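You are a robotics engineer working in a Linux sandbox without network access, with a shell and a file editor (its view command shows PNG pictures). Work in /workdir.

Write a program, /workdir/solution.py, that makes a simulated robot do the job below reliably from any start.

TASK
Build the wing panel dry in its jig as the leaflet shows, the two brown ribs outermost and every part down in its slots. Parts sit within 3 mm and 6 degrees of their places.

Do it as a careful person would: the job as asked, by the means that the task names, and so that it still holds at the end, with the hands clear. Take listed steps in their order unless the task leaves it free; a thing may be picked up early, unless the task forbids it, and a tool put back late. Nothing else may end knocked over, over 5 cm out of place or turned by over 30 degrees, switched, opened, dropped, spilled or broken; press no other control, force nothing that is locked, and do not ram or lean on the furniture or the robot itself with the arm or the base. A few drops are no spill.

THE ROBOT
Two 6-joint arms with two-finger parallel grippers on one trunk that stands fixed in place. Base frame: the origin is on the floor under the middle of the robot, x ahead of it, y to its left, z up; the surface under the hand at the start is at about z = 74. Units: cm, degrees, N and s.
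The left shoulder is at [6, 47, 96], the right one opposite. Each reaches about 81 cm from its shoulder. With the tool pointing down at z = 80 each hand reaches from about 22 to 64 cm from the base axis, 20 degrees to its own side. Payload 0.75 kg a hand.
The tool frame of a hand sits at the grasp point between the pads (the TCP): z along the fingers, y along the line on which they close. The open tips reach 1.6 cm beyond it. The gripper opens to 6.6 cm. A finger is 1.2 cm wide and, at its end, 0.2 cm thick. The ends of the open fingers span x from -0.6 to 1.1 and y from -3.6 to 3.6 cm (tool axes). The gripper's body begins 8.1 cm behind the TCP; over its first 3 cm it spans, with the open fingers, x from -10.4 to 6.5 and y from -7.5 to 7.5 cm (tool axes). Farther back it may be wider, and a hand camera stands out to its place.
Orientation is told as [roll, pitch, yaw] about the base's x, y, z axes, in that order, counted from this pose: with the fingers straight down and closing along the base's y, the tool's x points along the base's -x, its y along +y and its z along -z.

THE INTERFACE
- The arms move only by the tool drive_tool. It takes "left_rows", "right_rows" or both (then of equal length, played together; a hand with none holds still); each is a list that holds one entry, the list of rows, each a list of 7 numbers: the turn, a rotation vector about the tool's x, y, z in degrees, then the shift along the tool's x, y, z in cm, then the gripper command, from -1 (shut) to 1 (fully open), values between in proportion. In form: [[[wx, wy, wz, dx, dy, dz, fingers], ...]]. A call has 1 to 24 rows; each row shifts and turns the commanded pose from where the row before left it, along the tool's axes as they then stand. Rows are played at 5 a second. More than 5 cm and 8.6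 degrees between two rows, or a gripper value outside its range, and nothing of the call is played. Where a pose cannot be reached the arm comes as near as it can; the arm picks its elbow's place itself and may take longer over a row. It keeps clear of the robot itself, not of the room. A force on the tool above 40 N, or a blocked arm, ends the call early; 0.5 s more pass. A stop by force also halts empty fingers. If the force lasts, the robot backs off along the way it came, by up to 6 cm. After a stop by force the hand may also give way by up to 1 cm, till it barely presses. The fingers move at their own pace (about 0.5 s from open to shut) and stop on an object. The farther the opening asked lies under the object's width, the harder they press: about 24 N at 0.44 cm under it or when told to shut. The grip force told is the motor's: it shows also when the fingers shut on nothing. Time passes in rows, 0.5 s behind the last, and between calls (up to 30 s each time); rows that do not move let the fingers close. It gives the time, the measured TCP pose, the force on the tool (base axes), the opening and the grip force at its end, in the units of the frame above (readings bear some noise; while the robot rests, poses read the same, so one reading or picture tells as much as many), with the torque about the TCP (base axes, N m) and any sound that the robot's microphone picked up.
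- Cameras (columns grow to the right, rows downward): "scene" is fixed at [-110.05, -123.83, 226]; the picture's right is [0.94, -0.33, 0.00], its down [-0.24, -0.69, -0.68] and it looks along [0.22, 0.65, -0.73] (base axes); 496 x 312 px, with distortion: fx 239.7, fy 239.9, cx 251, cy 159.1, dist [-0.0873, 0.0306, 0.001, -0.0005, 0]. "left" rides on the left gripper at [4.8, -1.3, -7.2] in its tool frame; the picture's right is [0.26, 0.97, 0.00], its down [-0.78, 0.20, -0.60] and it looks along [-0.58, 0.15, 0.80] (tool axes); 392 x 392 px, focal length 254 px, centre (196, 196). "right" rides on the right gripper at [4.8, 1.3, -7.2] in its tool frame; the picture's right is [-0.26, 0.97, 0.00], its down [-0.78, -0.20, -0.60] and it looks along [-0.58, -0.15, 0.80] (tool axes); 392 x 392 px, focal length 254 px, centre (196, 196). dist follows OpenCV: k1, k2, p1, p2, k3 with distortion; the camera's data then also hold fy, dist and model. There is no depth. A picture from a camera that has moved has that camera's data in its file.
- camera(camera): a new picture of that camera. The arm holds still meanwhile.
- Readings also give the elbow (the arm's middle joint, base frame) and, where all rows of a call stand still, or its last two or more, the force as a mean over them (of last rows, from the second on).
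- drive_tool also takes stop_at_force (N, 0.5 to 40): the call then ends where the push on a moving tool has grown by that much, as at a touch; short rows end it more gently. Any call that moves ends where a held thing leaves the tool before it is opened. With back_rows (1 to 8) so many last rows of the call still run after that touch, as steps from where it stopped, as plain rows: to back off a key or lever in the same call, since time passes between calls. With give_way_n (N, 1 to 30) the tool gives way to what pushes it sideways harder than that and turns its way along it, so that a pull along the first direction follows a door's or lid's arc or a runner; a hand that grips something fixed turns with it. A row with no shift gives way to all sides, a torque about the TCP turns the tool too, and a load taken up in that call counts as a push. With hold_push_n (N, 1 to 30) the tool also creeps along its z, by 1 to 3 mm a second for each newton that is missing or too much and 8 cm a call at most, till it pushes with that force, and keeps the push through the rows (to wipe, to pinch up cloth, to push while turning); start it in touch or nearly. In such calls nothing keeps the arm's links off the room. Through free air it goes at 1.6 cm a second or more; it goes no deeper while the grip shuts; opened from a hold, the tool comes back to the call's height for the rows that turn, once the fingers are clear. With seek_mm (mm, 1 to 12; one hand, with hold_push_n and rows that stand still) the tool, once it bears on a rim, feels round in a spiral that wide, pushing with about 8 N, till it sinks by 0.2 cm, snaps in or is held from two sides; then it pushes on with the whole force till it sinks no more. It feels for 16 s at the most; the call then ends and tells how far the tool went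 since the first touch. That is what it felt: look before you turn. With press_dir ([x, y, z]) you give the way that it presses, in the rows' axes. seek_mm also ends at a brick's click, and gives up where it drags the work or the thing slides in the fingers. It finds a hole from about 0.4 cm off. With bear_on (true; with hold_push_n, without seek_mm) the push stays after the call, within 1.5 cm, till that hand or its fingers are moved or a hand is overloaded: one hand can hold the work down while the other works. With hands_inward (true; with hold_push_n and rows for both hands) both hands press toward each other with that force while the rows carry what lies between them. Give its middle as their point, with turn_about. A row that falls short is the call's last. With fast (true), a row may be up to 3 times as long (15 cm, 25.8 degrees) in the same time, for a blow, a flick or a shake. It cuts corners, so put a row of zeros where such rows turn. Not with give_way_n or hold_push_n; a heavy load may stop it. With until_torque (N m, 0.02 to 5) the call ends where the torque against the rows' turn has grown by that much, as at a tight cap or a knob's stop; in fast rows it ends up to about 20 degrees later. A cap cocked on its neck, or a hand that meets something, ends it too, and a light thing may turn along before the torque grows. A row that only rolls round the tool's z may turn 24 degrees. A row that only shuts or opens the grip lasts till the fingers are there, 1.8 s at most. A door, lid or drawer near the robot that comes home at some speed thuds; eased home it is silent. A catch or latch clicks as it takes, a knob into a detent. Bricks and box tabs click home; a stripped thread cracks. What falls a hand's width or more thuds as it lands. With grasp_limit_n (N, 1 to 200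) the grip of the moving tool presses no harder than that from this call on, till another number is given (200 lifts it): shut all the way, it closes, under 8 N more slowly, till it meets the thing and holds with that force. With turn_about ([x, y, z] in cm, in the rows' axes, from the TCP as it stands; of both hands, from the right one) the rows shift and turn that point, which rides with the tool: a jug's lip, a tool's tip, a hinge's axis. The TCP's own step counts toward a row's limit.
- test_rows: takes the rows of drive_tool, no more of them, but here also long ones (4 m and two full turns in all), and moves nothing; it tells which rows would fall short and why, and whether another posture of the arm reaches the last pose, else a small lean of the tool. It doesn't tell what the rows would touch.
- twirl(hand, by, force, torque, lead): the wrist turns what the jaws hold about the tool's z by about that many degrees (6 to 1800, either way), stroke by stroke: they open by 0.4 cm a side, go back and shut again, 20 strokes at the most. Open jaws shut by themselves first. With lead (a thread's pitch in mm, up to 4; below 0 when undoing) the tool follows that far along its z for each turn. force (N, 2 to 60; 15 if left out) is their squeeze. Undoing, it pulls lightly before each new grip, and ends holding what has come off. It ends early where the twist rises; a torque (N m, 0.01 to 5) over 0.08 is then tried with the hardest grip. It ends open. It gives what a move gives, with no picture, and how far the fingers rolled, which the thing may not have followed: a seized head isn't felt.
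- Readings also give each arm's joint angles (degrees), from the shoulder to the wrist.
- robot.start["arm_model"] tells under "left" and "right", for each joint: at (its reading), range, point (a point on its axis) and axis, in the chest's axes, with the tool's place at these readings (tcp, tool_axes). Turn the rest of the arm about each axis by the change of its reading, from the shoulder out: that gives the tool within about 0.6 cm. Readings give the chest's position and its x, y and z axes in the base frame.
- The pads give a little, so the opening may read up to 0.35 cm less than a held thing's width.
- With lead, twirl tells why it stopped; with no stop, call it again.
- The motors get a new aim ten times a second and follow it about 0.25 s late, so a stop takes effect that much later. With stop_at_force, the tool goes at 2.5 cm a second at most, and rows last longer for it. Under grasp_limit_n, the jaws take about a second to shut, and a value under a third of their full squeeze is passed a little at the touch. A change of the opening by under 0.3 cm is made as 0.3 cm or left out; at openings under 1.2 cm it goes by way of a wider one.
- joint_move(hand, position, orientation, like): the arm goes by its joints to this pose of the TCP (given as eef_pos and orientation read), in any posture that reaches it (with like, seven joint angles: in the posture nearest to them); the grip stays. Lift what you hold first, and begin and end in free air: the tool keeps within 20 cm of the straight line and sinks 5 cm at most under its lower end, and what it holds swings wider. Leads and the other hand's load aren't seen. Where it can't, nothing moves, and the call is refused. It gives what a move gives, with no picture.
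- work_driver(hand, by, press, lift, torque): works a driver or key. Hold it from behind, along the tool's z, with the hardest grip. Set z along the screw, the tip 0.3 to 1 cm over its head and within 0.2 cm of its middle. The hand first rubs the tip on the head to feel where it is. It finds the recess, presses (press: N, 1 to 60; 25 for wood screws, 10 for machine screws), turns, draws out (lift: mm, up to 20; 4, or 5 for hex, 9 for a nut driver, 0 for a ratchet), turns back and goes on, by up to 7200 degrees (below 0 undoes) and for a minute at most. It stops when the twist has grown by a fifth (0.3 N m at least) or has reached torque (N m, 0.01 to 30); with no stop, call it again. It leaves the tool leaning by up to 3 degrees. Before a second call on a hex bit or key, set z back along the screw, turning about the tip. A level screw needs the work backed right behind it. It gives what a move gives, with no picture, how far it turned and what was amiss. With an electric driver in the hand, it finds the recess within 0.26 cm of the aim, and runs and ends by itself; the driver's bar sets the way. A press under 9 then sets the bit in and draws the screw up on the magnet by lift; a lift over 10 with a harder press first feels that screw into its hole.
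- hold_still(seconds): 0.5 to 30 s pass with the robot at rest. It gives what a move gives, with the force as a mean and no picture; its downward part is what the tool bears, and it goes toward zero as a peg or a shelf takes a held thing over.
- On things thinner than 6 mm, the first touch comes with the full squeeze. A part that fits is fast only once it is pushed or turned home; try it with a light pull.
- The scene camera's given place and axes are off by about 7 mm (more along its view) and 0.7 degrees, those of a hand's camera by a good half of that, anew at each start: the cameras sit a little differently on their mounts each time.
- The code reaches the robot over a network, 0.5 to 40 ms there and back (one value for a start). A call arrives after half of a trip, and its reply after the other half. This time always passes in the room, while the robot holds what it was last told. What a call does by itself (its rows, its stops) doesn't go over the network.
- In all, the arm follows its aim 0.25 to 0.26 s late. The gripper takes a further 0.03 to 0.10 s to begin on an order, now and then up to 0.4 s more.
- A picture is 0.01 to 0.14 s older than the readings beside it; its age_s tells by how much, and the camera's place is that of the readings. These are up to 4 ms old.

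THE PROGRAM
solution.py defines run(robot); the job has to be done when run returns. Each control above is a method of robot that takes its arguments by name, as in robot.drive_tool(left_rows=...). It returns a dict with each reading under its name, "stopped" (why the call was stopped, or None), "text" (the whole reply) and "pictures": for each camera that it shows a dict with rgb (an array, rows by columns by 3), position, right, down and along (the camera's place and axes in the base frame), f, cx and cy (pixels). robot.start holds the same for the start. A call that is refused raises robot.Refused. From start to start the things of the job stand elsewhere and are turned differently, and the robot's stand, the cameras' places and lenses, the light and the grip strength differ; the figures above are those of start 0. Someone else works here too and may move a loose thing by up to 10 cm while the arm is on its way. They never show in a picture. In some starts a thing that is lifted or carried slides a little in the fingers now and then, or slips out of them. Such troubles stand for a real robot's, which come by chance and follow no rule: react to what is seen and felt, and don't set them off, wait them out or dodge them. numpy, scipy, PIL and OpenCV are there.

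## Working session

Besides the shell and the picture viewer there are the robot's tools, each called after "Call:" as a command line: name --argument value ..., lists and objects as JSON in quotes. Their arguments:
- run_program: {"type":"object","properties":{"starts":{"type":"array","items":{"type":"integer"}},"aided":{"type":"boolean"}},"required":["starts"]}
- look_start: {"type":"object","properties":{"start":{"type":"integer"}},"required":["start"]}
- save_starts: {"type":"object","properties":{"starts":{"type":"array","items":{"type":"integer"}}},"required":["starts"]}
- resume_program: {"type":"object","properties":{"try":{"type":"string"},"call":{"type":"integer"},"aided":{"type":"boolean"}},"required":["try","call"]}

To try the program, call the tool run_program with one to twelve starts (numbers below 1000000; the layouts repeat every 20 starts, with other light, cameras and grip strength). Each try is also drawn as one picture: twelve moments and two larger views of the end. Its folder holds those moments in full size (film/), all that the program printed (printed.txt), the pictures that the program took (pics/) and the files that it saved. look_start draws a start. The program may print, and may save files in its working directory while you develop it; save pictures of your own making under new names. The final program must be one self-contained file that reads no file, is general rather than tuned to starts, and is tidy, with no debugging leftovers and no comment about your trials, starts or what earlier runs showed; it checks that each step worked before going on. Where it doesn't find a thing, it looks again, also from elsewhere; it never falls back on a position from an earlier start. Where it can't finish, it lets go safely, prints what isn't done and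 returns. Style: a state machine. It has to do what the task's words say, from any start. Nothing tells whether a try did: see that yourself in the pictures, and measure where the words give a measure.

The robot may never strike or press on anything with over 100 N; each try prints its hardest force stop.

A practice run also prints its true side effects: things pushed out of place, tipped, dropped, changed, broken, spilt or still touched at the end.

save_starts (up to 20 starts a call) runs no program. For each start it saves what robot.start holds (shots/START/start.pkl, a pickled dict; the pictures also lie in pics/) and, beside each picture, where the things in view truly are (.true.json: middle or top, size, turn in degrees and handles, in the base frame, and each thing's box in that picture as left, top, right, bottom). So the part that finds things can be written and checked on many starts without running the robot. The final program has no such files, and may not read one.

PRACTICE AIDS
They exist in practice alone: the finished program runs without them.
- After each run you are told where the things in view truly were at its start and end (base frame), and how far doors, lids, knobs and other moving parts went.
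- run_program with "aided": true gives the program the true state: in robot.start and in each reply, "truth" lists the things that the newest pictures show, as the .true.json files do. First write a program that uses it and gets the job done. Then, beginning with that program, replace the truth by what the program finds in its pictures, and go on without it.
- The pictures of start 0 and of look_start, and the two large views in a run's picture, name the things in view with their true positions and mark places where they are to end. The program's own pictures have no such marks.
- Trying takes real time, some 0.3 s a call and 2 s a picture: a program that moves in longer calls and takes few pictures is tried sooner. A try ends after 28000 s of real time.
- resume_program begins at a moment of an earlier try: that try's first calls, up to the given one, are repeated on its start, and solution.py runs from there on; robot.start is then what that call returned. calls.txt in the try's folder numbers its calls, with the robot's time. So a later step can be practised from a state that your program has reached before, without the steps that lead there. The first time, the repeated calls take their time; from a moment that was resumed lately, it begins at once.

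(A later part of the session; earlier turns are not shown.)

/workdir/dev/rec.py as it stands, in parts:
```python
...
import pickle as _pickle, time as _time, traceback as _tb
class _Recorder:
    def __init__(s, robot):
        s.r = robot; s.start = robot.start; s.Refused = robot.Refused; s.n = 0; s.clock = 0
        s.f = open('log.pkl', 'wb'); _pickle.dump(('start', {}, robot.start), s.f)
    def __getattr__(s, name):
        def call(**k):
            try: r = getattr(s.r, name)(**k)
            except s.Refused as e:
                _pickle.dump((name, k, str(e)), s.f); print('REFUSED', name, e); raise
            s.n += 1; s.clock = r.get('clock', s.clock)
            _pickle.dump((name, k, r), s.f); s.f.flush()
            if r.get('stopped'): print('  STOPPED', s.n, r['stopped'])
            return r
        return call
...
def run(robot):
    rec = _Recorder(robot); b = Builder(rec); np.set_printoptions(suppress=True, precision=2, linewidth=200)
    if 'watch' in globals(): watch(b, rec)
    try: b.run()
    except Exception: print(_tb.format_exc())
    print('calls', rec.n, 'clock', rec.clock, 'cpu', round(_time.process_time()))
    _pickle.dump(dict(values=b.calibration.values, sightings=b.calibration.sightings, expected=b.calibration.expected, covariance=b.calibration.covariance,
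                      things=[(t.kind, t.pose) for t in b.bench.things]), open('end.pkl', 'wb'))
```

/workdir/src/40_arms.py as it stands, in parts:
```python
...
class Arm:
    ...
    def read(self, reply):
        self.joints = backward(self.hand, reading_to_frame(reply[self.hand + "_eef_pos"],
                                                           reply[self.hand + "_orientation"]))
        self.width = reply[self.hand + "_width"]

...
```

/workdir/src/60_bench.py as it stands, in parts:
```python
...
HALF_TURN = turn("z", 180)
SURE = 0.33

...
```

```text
   jig fit 0.36 1025
   jig fit 0.36 1026
   jig fit 0.12 961
   jig fit 0.12 985
   jig fit 0.36 1015
   jig fit 0.09 1055
   jig fit 0.1 899
  learn 4 right [ 0.    0.    0.1  -0.36 -1.28  0.  ] [ 0.    0.   -0.   -0.   -0.01 -0.  ]
   jig fit 0.52 1398
   jig fit 0.52 1393
  learn 7 right [-0.42 -0.46 -0.54 -0.76  1.16 -0.59] [ 0. -0. -0. -0. -0.  0.]
   jig fit 0.53 1012
   jig fit 0.53 1008
  learn 9 right [-0.09  0.11  0.15  0.13  0.45  0.07] [-0.   -0.    0.01  0.    0.02 -0.01]
   jig fit 0.57 1357
   jig fit 0.56 1358
  learn 12 right [ 0.03  0.02  0.02  0.18 -0.11  0.09] [ 0.01  0.01  0.01  0.05 -0.05  0.02]
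   jig fit 0.56 1029
   jig fit 0.56 1030
  learn 17 right [ 0.03 -0.03  0.04  0.03  0.06  0.  ] [ 0.01 -0.02  0.02 -0.01  0.02  0.01]
   jig fit 0.45 786
   jig fit 0.46 783
  learn 19 right [-0.   -0.04  0.   -0.22  0.2   0.  ] [-0.02 -0.03 -0.01 -0.2   0.17 -0.  ]
   jig fit 0.53 1467
   jig fit 0.53 1470
  learn 21 right [ 0.03 -0.01  0.02 -0.04 -0.05 -0.04] [ 0.02 -0.01  0.01 -0.02 -0.03 -0.02]
   jig fit 0.43 955
   jig fit 0.43 956
   jig fit 0.43 954
   jig fit 0.43 955
  learn 25 left [-0.81 -0.08 -0.67  1.04  0.54 -1.93] [-0.  0. -0.  0.  0. -0.]
   jig fit 0.48 1101
   jig fit 0.48 1101
   jig fit 0.48 1097
   jig fit 0.48 1098
  learn 28 left [-0.1   0.13  0.06  0.04 -0.61  0.54] [ 0.    0.    0.    0.01 -0.02  0.  ]
   jig fit 0.55 1356
   jig fit 0.55 1359
  learn 31 left [-0.03  0.   -0.04 -0.02 -0.02 -0.07] [ 0.    0.   -0.01  0.01 -0.01 -0.02]
   jig fit 0.38 1241
   jig fit 0.38 1239
  learn 34 left [ 0.04  0.01 -0.03  0.15  0.03  0.12] [ 0.   -0.    0.    0.03  0.04  0.02]
   jig fit 0.48 884
   jig fit 0.48 878
  learn 36 left [-0.15 -0.01 -0.04 -0.14  0.19  0.02] [-0.04 -0.02 -0.03 -0.02  0.17  0.  ]
   jig fit 0.48 806
   jig fit 0.48 783
  learn 38 left [-0.03  0.03 -0.06  0.27 -0.1   0.  ] [-0.01  0.02 -0.04  0.23 -0.09  0.01]
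   jig fit 0.54 717
   jig fit 0.52 716
  learn 40 left [-0.01  0.07 -0.05  0.18 -0.2  -0.  ] [-0.01  0.05 -0.04  0.15 -0.18 -0.01]
right 1.1093520111722153 0.48333333333333334
right 0.6771229167575367 0.25
right 0.4244497899758318 0.17777777777777778
right 0.263134025980675 0.07222222222222222
right 0.1754237263060721 0.05
left 1.0045468194994605 0.37142857142857144
left 0.5679590589150593 0.21428571428571427
left 0.320018547451077 0.06428571428571428
left 0.15475552137366413 0.014285714285714285
left 0.0629666256440716 0.007142857142857143
calls 66 clock 173.7 cpu 11

start 8: the program ran to its end; ended at 165 s after 68 calls; force stops 0; side effects: none; picture: runs/010_start8/film.png
truly, at the start (base frame, cm): main spar middle [41.2, -7.7, 76.0], turned -84.0 degrees; rear spar middle [37.2, -8.2, 75.5], turned -84.0 degrees; carbon tube middle [47.0, -32.4, 75.9], turned -11.0 degrees; spruce stringer middle [46.2, -36.4, 75.8], turned -11.0 degrees; leading edge strip middle [45.3, -41.0, 76.5], turned -11.0 degrees; trailing edge strip middle [58.9, -56.0, 74.8], turned -141.0 degrees; spar holder middle [39.2, -7.9, 74.8], turned -84.0 degrees; strip holder middle [45.4, -40.5, 75.0], turned -101.0 degrees
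truly, at the end (base frame, cm): main spar middle [41.2, -7.7, 76.0], turned -84.0 degrees; rear spar middle [37.2, -8.2, 75.5], turned -84.0 degrees; end rib middle [60.2, 29.7, 76.1], turned -86.0 degrees; foam core rib middle [59.6, 36.7, 76.1], turned -86.0 degrees; foam core rib middle [59.9, 33.2, 76.1], turned -86.0 degrees; foam core rib middle [60.4, 26.2, 76.1], turned -86.0 degrees; foam core rib middle [60.7, 22.7, 76.1], turned -86.0 degrees; foam core rib middle [61.2, 15.7, 76.1], turned -86.0 degrees; end rib middle [61.0, 19.2, 76.1], turned -86.0 degrees; servo mount middle [37.7, 15.7, 75.5], turned -31.0 degrees; servo mount middle [37.0, 28.2, 75.5], turned 86.0 degrees; carbon tube middle [47.0, -32.4, 75.9], turned -11.0 degrees; spruce stringer middle [46.2, -36.4, 75.8], turned -11.0 degrees; leading edge strip middle [45.3, -41.0, 76.5], turned -11.0 degrees; trailing edge strip middle [58.9, -56.0, 74.8], turned -141.0 degrees; blue mailer left inner wall middle [46.7, -68.1, 74.1], turned to 0.0 degrees (shut 90.0, open 0.0)
truly, parts that move: blue mailer left inner wall turns from 90 (shut) to 0 (open) degrees: 0 at the start, 0 to 0 on the way, 0 at the end; blue mailer left front ear turns from 90 (shut) to 0 (open) degrees: -0 at the start, -0 to -0 on the way, -0 at the end; blue mailer left outer wall turns from 90 (shut) to 0 (open) degrees: 0 at the start, 0 to 0 on the way, 0 at the end; blue mailer left back ear turns from 90 (shut) to 0 (open) degrees: 0 at the start, 0 to 0 on the way, 0 at the end; blue mailer front wall turns from 90 (shut) to 0 (open) degrees: -0 at the start, -0 to -0 on the way, -0 at the end; blue mailer left wall top turns from 90 (shut) to 0 (open) degrees: -0 at the start, -0 to -0 on the way, -0 at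 the end
 jig fit 0.45 845
   jig fit 0.19 934
   jig fit 0.21 883
   jig fit 0.46 831
   jig fit 0.16 906
   jig fit 0.14 1003
  learn 4 right [ 0.    0.    0.13 -1.09 -0.33  0.  ] [-0.   -0.   -0.   -0.01  0.01 -0.  ]
   jig fit 0.5 857
   jig fit 0.5 855
  learn 7 right [-0.32  1.08  0.02  1.78 -1.92  1.53] [ 0.    0.   -0.   -0.   -0.03 -0.01]
   jig fit 0.48 1198
   jig fit 0.48 1195
   jig fit 0.48 1194
   jig fit 0.48 1194
  learn 10 right [-0.09 -0.07 -0.09 -0.18  0.71  0.12] [-0.02 -0.01  0.   -0.01  0.06 -0.  ]
   jig fit 0.43 975
   jig fit 0.43 973
  learn 13 right [-0.06  0.    0.01  0.09 -0.07  0.  ] [-0.    0.01  0.    0.02 -0.03  0.  ]
   jig fit 0.46 754
   jig fit 0.45 775
  learn 15 right [ 0.02 -0.1  -0.06  0.21 -0.05  0.07] [ 0.02 -0.01 -0.03  0.16 -0.04  0.06]
   jig fit 0.53 1232
   jig fit 0.52 1232
  learn 17 right [ 0.02 -0.01  0.04 -0.01 -0.02  0.09] [ 0.01 -0.01  0.03 -0.01  0.    0.05]
   jig fit 0.49 1011
   jig fit 0.48 1017
  learn 20 right [-0.03 -0.02  0.02 -0.18  0.21  0.02] [-0.03 -0.02  0.01 -0.14  0.17  0.01]
   jig fit 0.56 791
   jig fit 0.56 789
  learn 24 left [ 0.4  -0.51  1.54 -1.83  2.7   0.41] [-0.   -0.    0.   -0.01  0.01 -0.01]
   jig fit 0.54 1025
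   jig fit 0.54 1031
  learn 27 left [ 1.19  0.11  0.15 -0.23 -0.81 -0.41] [ 0.01 -0.   -0.   -0.01 -0.04 -0.01]
   jig fit 0.48 850
   jig fit 0.48 847
   jig fit 0.49 847
   jig fit 0.49 845
  learn 30 left [-0.1  -0.12 -0.08  0.24 -0.15 -0.01] [-0.01 -0.   -0.01  0.06 -0.01 -0.04]
   jig fit 0.49 1231
   jig fit 0.5 1230
  learn 33 left [ 0.13  0.02 -0.01  0.05 -0.24  0.23] [ 0.02 -0.01 -0.   -0.01 -0.04  0.03]
   jig fit 0.55 989
   jig fit 0.55 989
  learn 36 left [-0.02 -0.03  0.02 -0.03 -0.1   0.03] [-0.01 -0.01  0.02  0.   -0.09  0.04]
   jig fit 0.54 1016
   jig fit 0.54 1017
  learn 39 left [-0.01 -0.04  0.   -0.   -0.04  0.01] [-0.01 -0.02  0.   -0.01 -0.02  0.01]
   jig fit 0.51 1011
   jig fit 0.51 1012
  learn 41 left [-0.06  0.01 -0.02  0.11  0.17 -0.09] [-0.04  0.01 -0.01  0.11  0.13 -0.05]
right 1.0948042770677011 0.4476744186046512
right 0.6669953685828468 0.29651162790697677
right 0.4537039134100186 0.19186046511627908
right 0.28301113434927905 0.06976744186046512
right 0.16513789886396693 0.046511627906976744
left 0.9974813424157929 0.4276729559748428
left 0.5910807116267266 0.3081761006289308
left 0.3534750185857731 0.12578616352201258
left 0.21352867799796627 0.0440251572327044
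left 0.08799802903733589 0.006289308176100629
calls 68 clock 164.7 cpu 10

start 9: the program ran to its end; ended at 183 s after 69 calls; force stops 0; side effects: none; picture: runs/010_start9/film.png
truly, at the start (base frame, cm): main spar middle [32.3, -2.0, 76.0], turned -91.0 degrees; rear spar middle [30.4, 5.7, 75.5], turned -91.0 degrees; end rib middle [62.0, 36.8, 76.1], turned -90.0 degrees; foam core rib middle [62.0, 43.8, 76.1], turned -90.0 degrees; foam core rib middle [62.0, 40.3, 76.1], turned -90.0 degrees; foam core rib middle [62.0, 33.3, 76.1], turned -90.0 degrees; foam core rib middle [62.0, 29.8, 76.1], turned -90.0 degrees; foam core rib middle [62.1, 22.8, 76.1], turned -90.0 degrees; end rib middle [62.1, 26.3, 76.1], turned -90.0 degrees; servo mount middle [40.8, 39.1, 75.5], turned -78.0 degrees; servo mount middle [41.5, 20.7, 75.5], turned -51.0 degrees; carbon tube middle [49.6, -29.5, 75.9], turned -20.0 degrees; spruce stringer middle [48.2, -33.2, 75.8], turned -20.0 degrees; leading edge strip middle [46.6, -37.6, 76.5], turned -20.0 degrees; trailing edge strip middle [44.4, -43.5, 76.0], turned -20.0 degrees; spar holder middle [30.3, -1.9, 74.8], turned -91.0 degrees
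truly, at the end (base frame, cm): main spar middle [32.3, -2.0, 76.0], turned -91.0 degrees; rear spar middle [30.4, 5.7, 75.5], turned -91.0 degrees; end rib middle [62.0, 36.8, 76.1], turned -90.0 degrees; foam core rib middle [62.0, 43.8, 76.1], turned -90.0 degrees; foam core rib middle [62.0, 40.3, 76.1], turned -90.0 degrees; foam core rib middle [62.0, 33.3, 76.1], turned -90.0 degrees; foam core rib middle [62.0, 29.8, 76.1], turned -90.0 degrees; foam core rib middle [62.1, 22.8, 76.1], turned -90.0 degrees; end rib middle [62.1, 26.3, 76.1], turned -90.0 degrees; servo mount middle [40.8, 39.1, 75.5], turned -78.0 degrees; servo mount middle [41.5, 20.7, 75.5], turned -51.0 degrees; carbon tube middle [49.6, -29.5, 75.9], turned -20.0 degrees; spruce stringer middle [48.2, -33.2, 75.8], turned -20.0 degrees; leading edge strip middle [46.6, -37.6, 76.5], turned -20.0 degrees; trailing edge strip middle [44.4, -43.5, 76.0], turned -20.0 degrees; blue mailer left inner wall middle [41.7, -63.1, 74.1], turned to 0.0 degrees (shut 90.0, open 0.0)
truly, parts that move: blue mailer left inner wall turns from 90 (shut) to 0 (open) degrees: 0 at the start, 0 to 0 on the way, 0 at the end; blue mailer left wall top turns from 90 (shut) to 0 (open) degrees: 0 at the start, 0 to 0 on the way, 0 at the end; blue mailer left outer wall turns from 90 (shut) to 0 (open) degrees: -0 at the start, -0 to -0 on the way, -0 at the end; blue mailer left back ear turns from 90 (shut) to 0 (open) degrees: 0 at the start, 0 to 0 on the way, 0 at the end; blue mailer left lid wing turns from 90 (shut) to 0 (open) degrees: 0 at the start, 0 to 0 on the way, 0 at the end; blue mailer left front ear turns from 90 (shut) to 0 (open) degrees: -0 at the start, -0 to -0 on the way, -0 at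 the end; blue mailer back wall turns from 90 (shut) to 0 (open) degrees: -0 at the start, -0 to -0 on the way, -0 at the end; blue mailer front wall turns from 90 (shut) to 0 (open) degrees: 0 at the start, 0 to 0 on the way, 0 at the end
1000
   jig fit 0.36 1001
   jig fit 0.37 1004
   jig fit 0.36 1023
   jig fit 0.08 926
   jig fit 0.11 978
   jig fit 0.35 1021
   jig fit 0.12 1035
   jig fit 0.13 873
  learn 4 right [ 0.   -0.    0.54  0.94  2.03  0.02] [-0.   -0.    0.   -0.    0.03  0.  ]
   jig fit 0.51 1478
   jig fit 0.51 1472
  learn 7 right [ 0.27 -0.91 -0.16 -1.3   1.58 -0.76] [ 0.   -0.   -0.   -0.    0.01  0.  ]
   jig fit 0.55 742
   jig fit 0.55 744
  learn 9 right [-0.13 -0.24 -0.15  0.05  0.66  0.33] [-0.01 -0.01  0.    0.    0.04  0.01]
   jig fit 0.39 1287
   jig fit 0.39 1285
  learn 12 right [ 0.04  0.    0.06  0.08 -0.13  0.05] [ 0.    0.    0.01  0.   -0.07  0.02]
   jig fit 0.54 1321
   jig fit 0.55 1318
  learn 14 right [-0.05 -0.01  0.07 -0.08  0.13 -0.17] [-0.04 -0.02  0.04 -0.03  0.04 -0.09]
   jig fit 0.52 1090
   jig fit 0.52 1093
  learn 16 right [-0.    0.04  0.02  0.13 -0.01 -0.06] [ 0.    0.02 -0.    0.06 -0.01 -0.04]
   jig fit 0.54 1316
   jig fit 0.54 1294
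  learn 20 right [ 0.01  0.02  0.05 -0.19 -0.01 -0.02] [-0.01 -0.01  0.02 -0.12  0.01 -0.01]
   jig fit 0.49 779
   jig fit 0.49 776
   jig fit 0.49 776
   jig fit 0.5 777
  learn 23 left [-0.93  0.85  1.14 -2.12  4.67  4.13] [-0.   -0.    0.01 -0.03  0.03 -0.01]
   jig fit 0.56 1037
   jig fit 0.56 1035
  learn 26 left [ 0.28  0.33 -0.27  0.21 -0.21 -0.46] [ 0.01 -0.   -0.   -0.01 -0.03 -0.01]
   jig fit 0.58 794
   jig fit 0.58 792
  learn 28 left [-0.18 -0.07  0.05 -0.33 -0.13 -0.03] [-0.01 -0.02 -0.01 -0.05 -0.05 -0.02]
   jig fit 0.59 826
   jig fit 0.58 826
  learn 31 left [-0.02  0.04 -0.09  0.28 -0.16  0.15] [ 0.    0.01 -0.03  0.12 -0.08  0.08]
   jig fit 0.37 1284
   jig fit 0.37 1284
  learn 35 left [ 0.05 -0.05  0.02 -0.19 -0.01  0.12] [ 0.01 -0.02 -0.   -0.06 -0.01  0.04]
   jig fit 0.48 1121
   jig fit 0.48 1121
  learn 37 left [ 0.08  0.05 -0.02  0.11 -0.05  0.1 ] [ 0.04  0.02 -0.01  0.02 -0.03  0.03]
   jig fit 0.44 1100
   jig fit 0.44 1089
  learn 40 left [ 0.11  0.05  0.04  0.14 -0.   -0.02] [ 0.06  0.04  0.03  0.13  0.02 -0.04]
right 1.091172092082158 0.48333333333333334
right 0.6679513846016182 0.34444444444444444
right 0.44016746487527075 0.13333333333333333
right 0.2780123861676331 0.06111111111111111
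right 0.14268576413483966 0.03333333333333333
left 1.0146279563933753 0.40714285714285714
left 0.5526976866350564 0.2714285714285714
left 0.31329054830391806 0.1357142857142857
left 0.12683288572546816 0.014285714285714285
left 0.047646295668901634 0.0
calls 69 clock 182.9 cpu 10

start 10: the program ran to its end; ended at 184 s after 70 calls; force stops 0; side effects: none; picture: runs/010_start10/film.png
truly, at the start (base frame, cm): main spar middle [32.2, 2.3, 76.0], turned -90.0 degrees; rear spar middle [28.2, 2.3, 75.5], turned -90.0 degrees; end rib middle [55.8, 37.6, 76.1], turned -78.0 degrees; foam core rib middle [54.4, 44.5, 76.1], turned -78.0 degrees; foam core rib middle [55.1, 41.1, 76.1], turned -78.0 degrees; foam core rib middle [56.5, 34.2, 76.1], turned -78.0 degrees; foam core rib middle [57.2, 30.8, 76.1], turned -78.0 degrees; foam core rib middle [58.6, 23.9, 76.1], turned -78.0 degrees; end rib middle [57.9, 27.3, 76.1], turned -78.0 degrees; servo mount middle [40.7, 26.7, 75.5], turned 41.0 degrees; carbon tube middle [43.6, -21.6, 75.9], turned 4.0 degrees; spruce stringer middle [43.9, -25.6, 75.8], turned 4.0 degrees; leading edge strip middle [44.2, -30.3, 76.5], turned 4.0 degrees; trailing edge strip middle [49.4, -40.3, 75.4], turned 169.0 degrees; spar holder middle [30.2, 2.3, 74.8], turned -90.0 degrees; rib holder middle [56.5, 34.2, 74.7], turned -78.0 degrees
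truly, at the end (base frame, cm): main spar middle [32.2, 2.3, 76.0], turned -90.0 degrees; rear spar middle [28.2, 2.3, 75.5], turned -90.0 degrees; end rib middle [55.8, 37.6, 76.1], turned -78.0 degrees; foam core rib middle [54.4, 44.5, 76.1], turned -78.0 degrees; foam core rib middle [55.1, 41.1, 76.1], turned -78.0 degrees; foam core rib middle [56.5, 34.2, 76.1], turned -78.0 degrees; foam core rib middle [57.2, 30.8, 76.1], turned -78.0 degrees; foam core rib middle [58.6, 23.9, 76.1], turned -78.0 degrees; end rib middle [57.9, 27.3, 76.1], turned -78.0 degrees; servo mount middle [31.0, 34.4, 75.5], turned 144.0 degrees; servo mount middle [40.7, 26.7, 75.5], turned 41.0 degrees; carbon tube middle [43.6, -21.6, 75.9], turned 4.0 degrees; spruce stringer middle [43.9, -25.6, 75.8], turned 4.0 degrees; leading edge strip middle [44.2, -30.3, 76.5], turned 4.0 degrees; trailing edge strip middle [49.4, -40.3, 75.4], turned 169.0 degrees; blue mailer left inner wall middle [41.7, -58.1, 74.1], turned to 0.0 degrees (shut 90.0, open 0.0)
truly, parts that move: blue mailer left inner wall turns from 90 (shut) to 0 (open) degrees: 0 at the start, 0 to 0 on the way, 0 at the end; blue mailer left outer wall turns from 90 (shut) to 0 (open) degrees: -0 at the start, -0 to -0 on the way, -0 at the end; blue mailer left wall top turns from 90 (shut) to 0 (open) degrees: 0 at the start, 0 to 0 on the way, 0 at the end; blue mailer left back ear turns from 90 (shut) to 0 (open) degrees: 0 at the start, 0 to 0 on the way, 0 at the end
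  jig fit 0.34 1014
   jig fit 0.11 953
   jig fit 0.14 1100
   jig fit 0.34 1012
   jig fit 0.1 811
   jig fit 0.16 720
  learn 4 right [0.   0.   0.33 2.04 0.19 0.  ] [ 0.    0.   -0.    0.02  0.    0.  ]
   jig fit 0.51 1150
   jig fit 0.52 1147
  learn 7 right [ 1.13  0.83  0.81  1.12 -0.83  0.78] [ 0.01  0.   -0.    0.01 -0.01  0.01]
   jig fit 0.51 896
   jig fit 0.51 902
  learn 10 right [ 0.19 -0.16  0.14  0.09  0.29  0.08] [-0.01 -0.02  0.04 -0.01  0.02  0.  ]
   jig fit 0.51 829
   jig fit 0.51 827
  learn 13 right [-0.05 -0.09  0.02  0.25 -0.02  0.14] [-0.01  0.01  0.01  0.11 -0.04  0.03]
   jig fit 0.44 877
   jig fit 0.44 882
  learn 17 right [ 0.05  0.06  0.11 -0.06 -0.06  0.07] [-0.    0.01  0.04 -0.06 -0.05  0.06]
   jig fit 0.52 1231
   jig fit 0.52 1232
  learn 19 right [-0.01  0.06  0.05  0.04 -0.02  0.04] [ 0.    0.03  0.02  0.04 -0.01  0.01]
   jig fit 0.56 1238
   jig fit 0.56 1242
  learn 21 right [ 0.05  0.03  0.03  0.07 -0.24 -0.01] [ 0.04  0.02  0.02  0.04 -0.17 -0.01]
   jig fit 0.44 904
   jig fit 0.44 908
   jig fit 0.43 910
   jig fit 0.44 915
  learn 25 left [ 1.43  0.52 -0.48  0.07  2.14  1.99] [-0.    0.    0.   -0.01  0.02  0.  ]
   jig fit 0.47 936
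   jig fit 0.47 936
   jig fit 0.47 936
   jig fit 0.47 936
  learn 28 left [-0.15  0.01 -0.15  0.17 -0.08  0.29] [ 0.    0.   -0.    0.01 -0.01  0.  ]
   jig fit 0.46 994
   jig fit 0.46 992
   jig fit 0.46 992
   jig fit 0.46 990
  learn 32 left [-0.54 -0.52  0.31 -0.2   0.29 -0.2 ] [-0.   -0.    0.01  0.   -0.01  0.  ]
   jig fit 0.55 1066
   jig fit 0.55 1069
  learn 34 left [-0.    0.01  0.02 -0.1  -0.16  0.08] [ 0.    0.01  0.01 -0.04 -0.13  0.05]
   jig fit 0.46 1031
   jig fit 0.47 1022
  learn 37 left [ 0.01  0.01 -0.    0.17 -0.08 -0.07] [-0.01  0.   -0.01  0.09 -0.06 -0.06]
   jig fit 0.48 932
   jig fit 0.48 935
  learn 40 left [ 0.03 -0.01 -0.02  0.02  0.08  0.04] [ 0.02 -0.01 -0.01  0.01  0.04  0.03]
   jig fit 0.53 1029
   jig fit 0.53 1029
  learn 43 left [-0.04 -0.01  0.05 -0.09 -0.12  0.1 ] [-0.03  0.    0.03 -0.05 -0.09  0.08]
right 1.162905965953187 0.5585106382978723
right 0.7245120257616336 0.32978723404255317
right 0.473182747508457 0.20212765957446807
right 0.26151894190955594 0.0851063829787234
right 0.12741256529838907 0.026595744680851064
left 0.967693936470824 0.3333333333333333
left 0.5267077419041131 0.16666666666666666
left 0.2978782480091986 0.08333333333333333
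left 0.13909542829488922 0.0
left 0.05832611503533613 0.0
calls 70 clock 184.2 cpu 12
```

```bash
cd /workdir && python3 - <<'E'
p='dev/rec.py'; s=open(p).read()
s=s.replace("class _Recorder:","""_say = print
def print(*a):
    with open('notes.txt', 'a') as f: _say(*a, file=f)
class _Recorder:""")
s=s.replace("except Exception: print(_tb.format_exc())","except Exception: print(_tb.format_exc()); _say(_tb.format_exc()[-700:])")
s=s.replace("    print('calls', rec.n","    _say('calls', rec.n")
open(p,'w').write(s)
E
sed -i 's/^SURE = 0.33/SURE = 0.26/' src/60_bench.py; ./mk dev
```

```text
1308 solution.py
```

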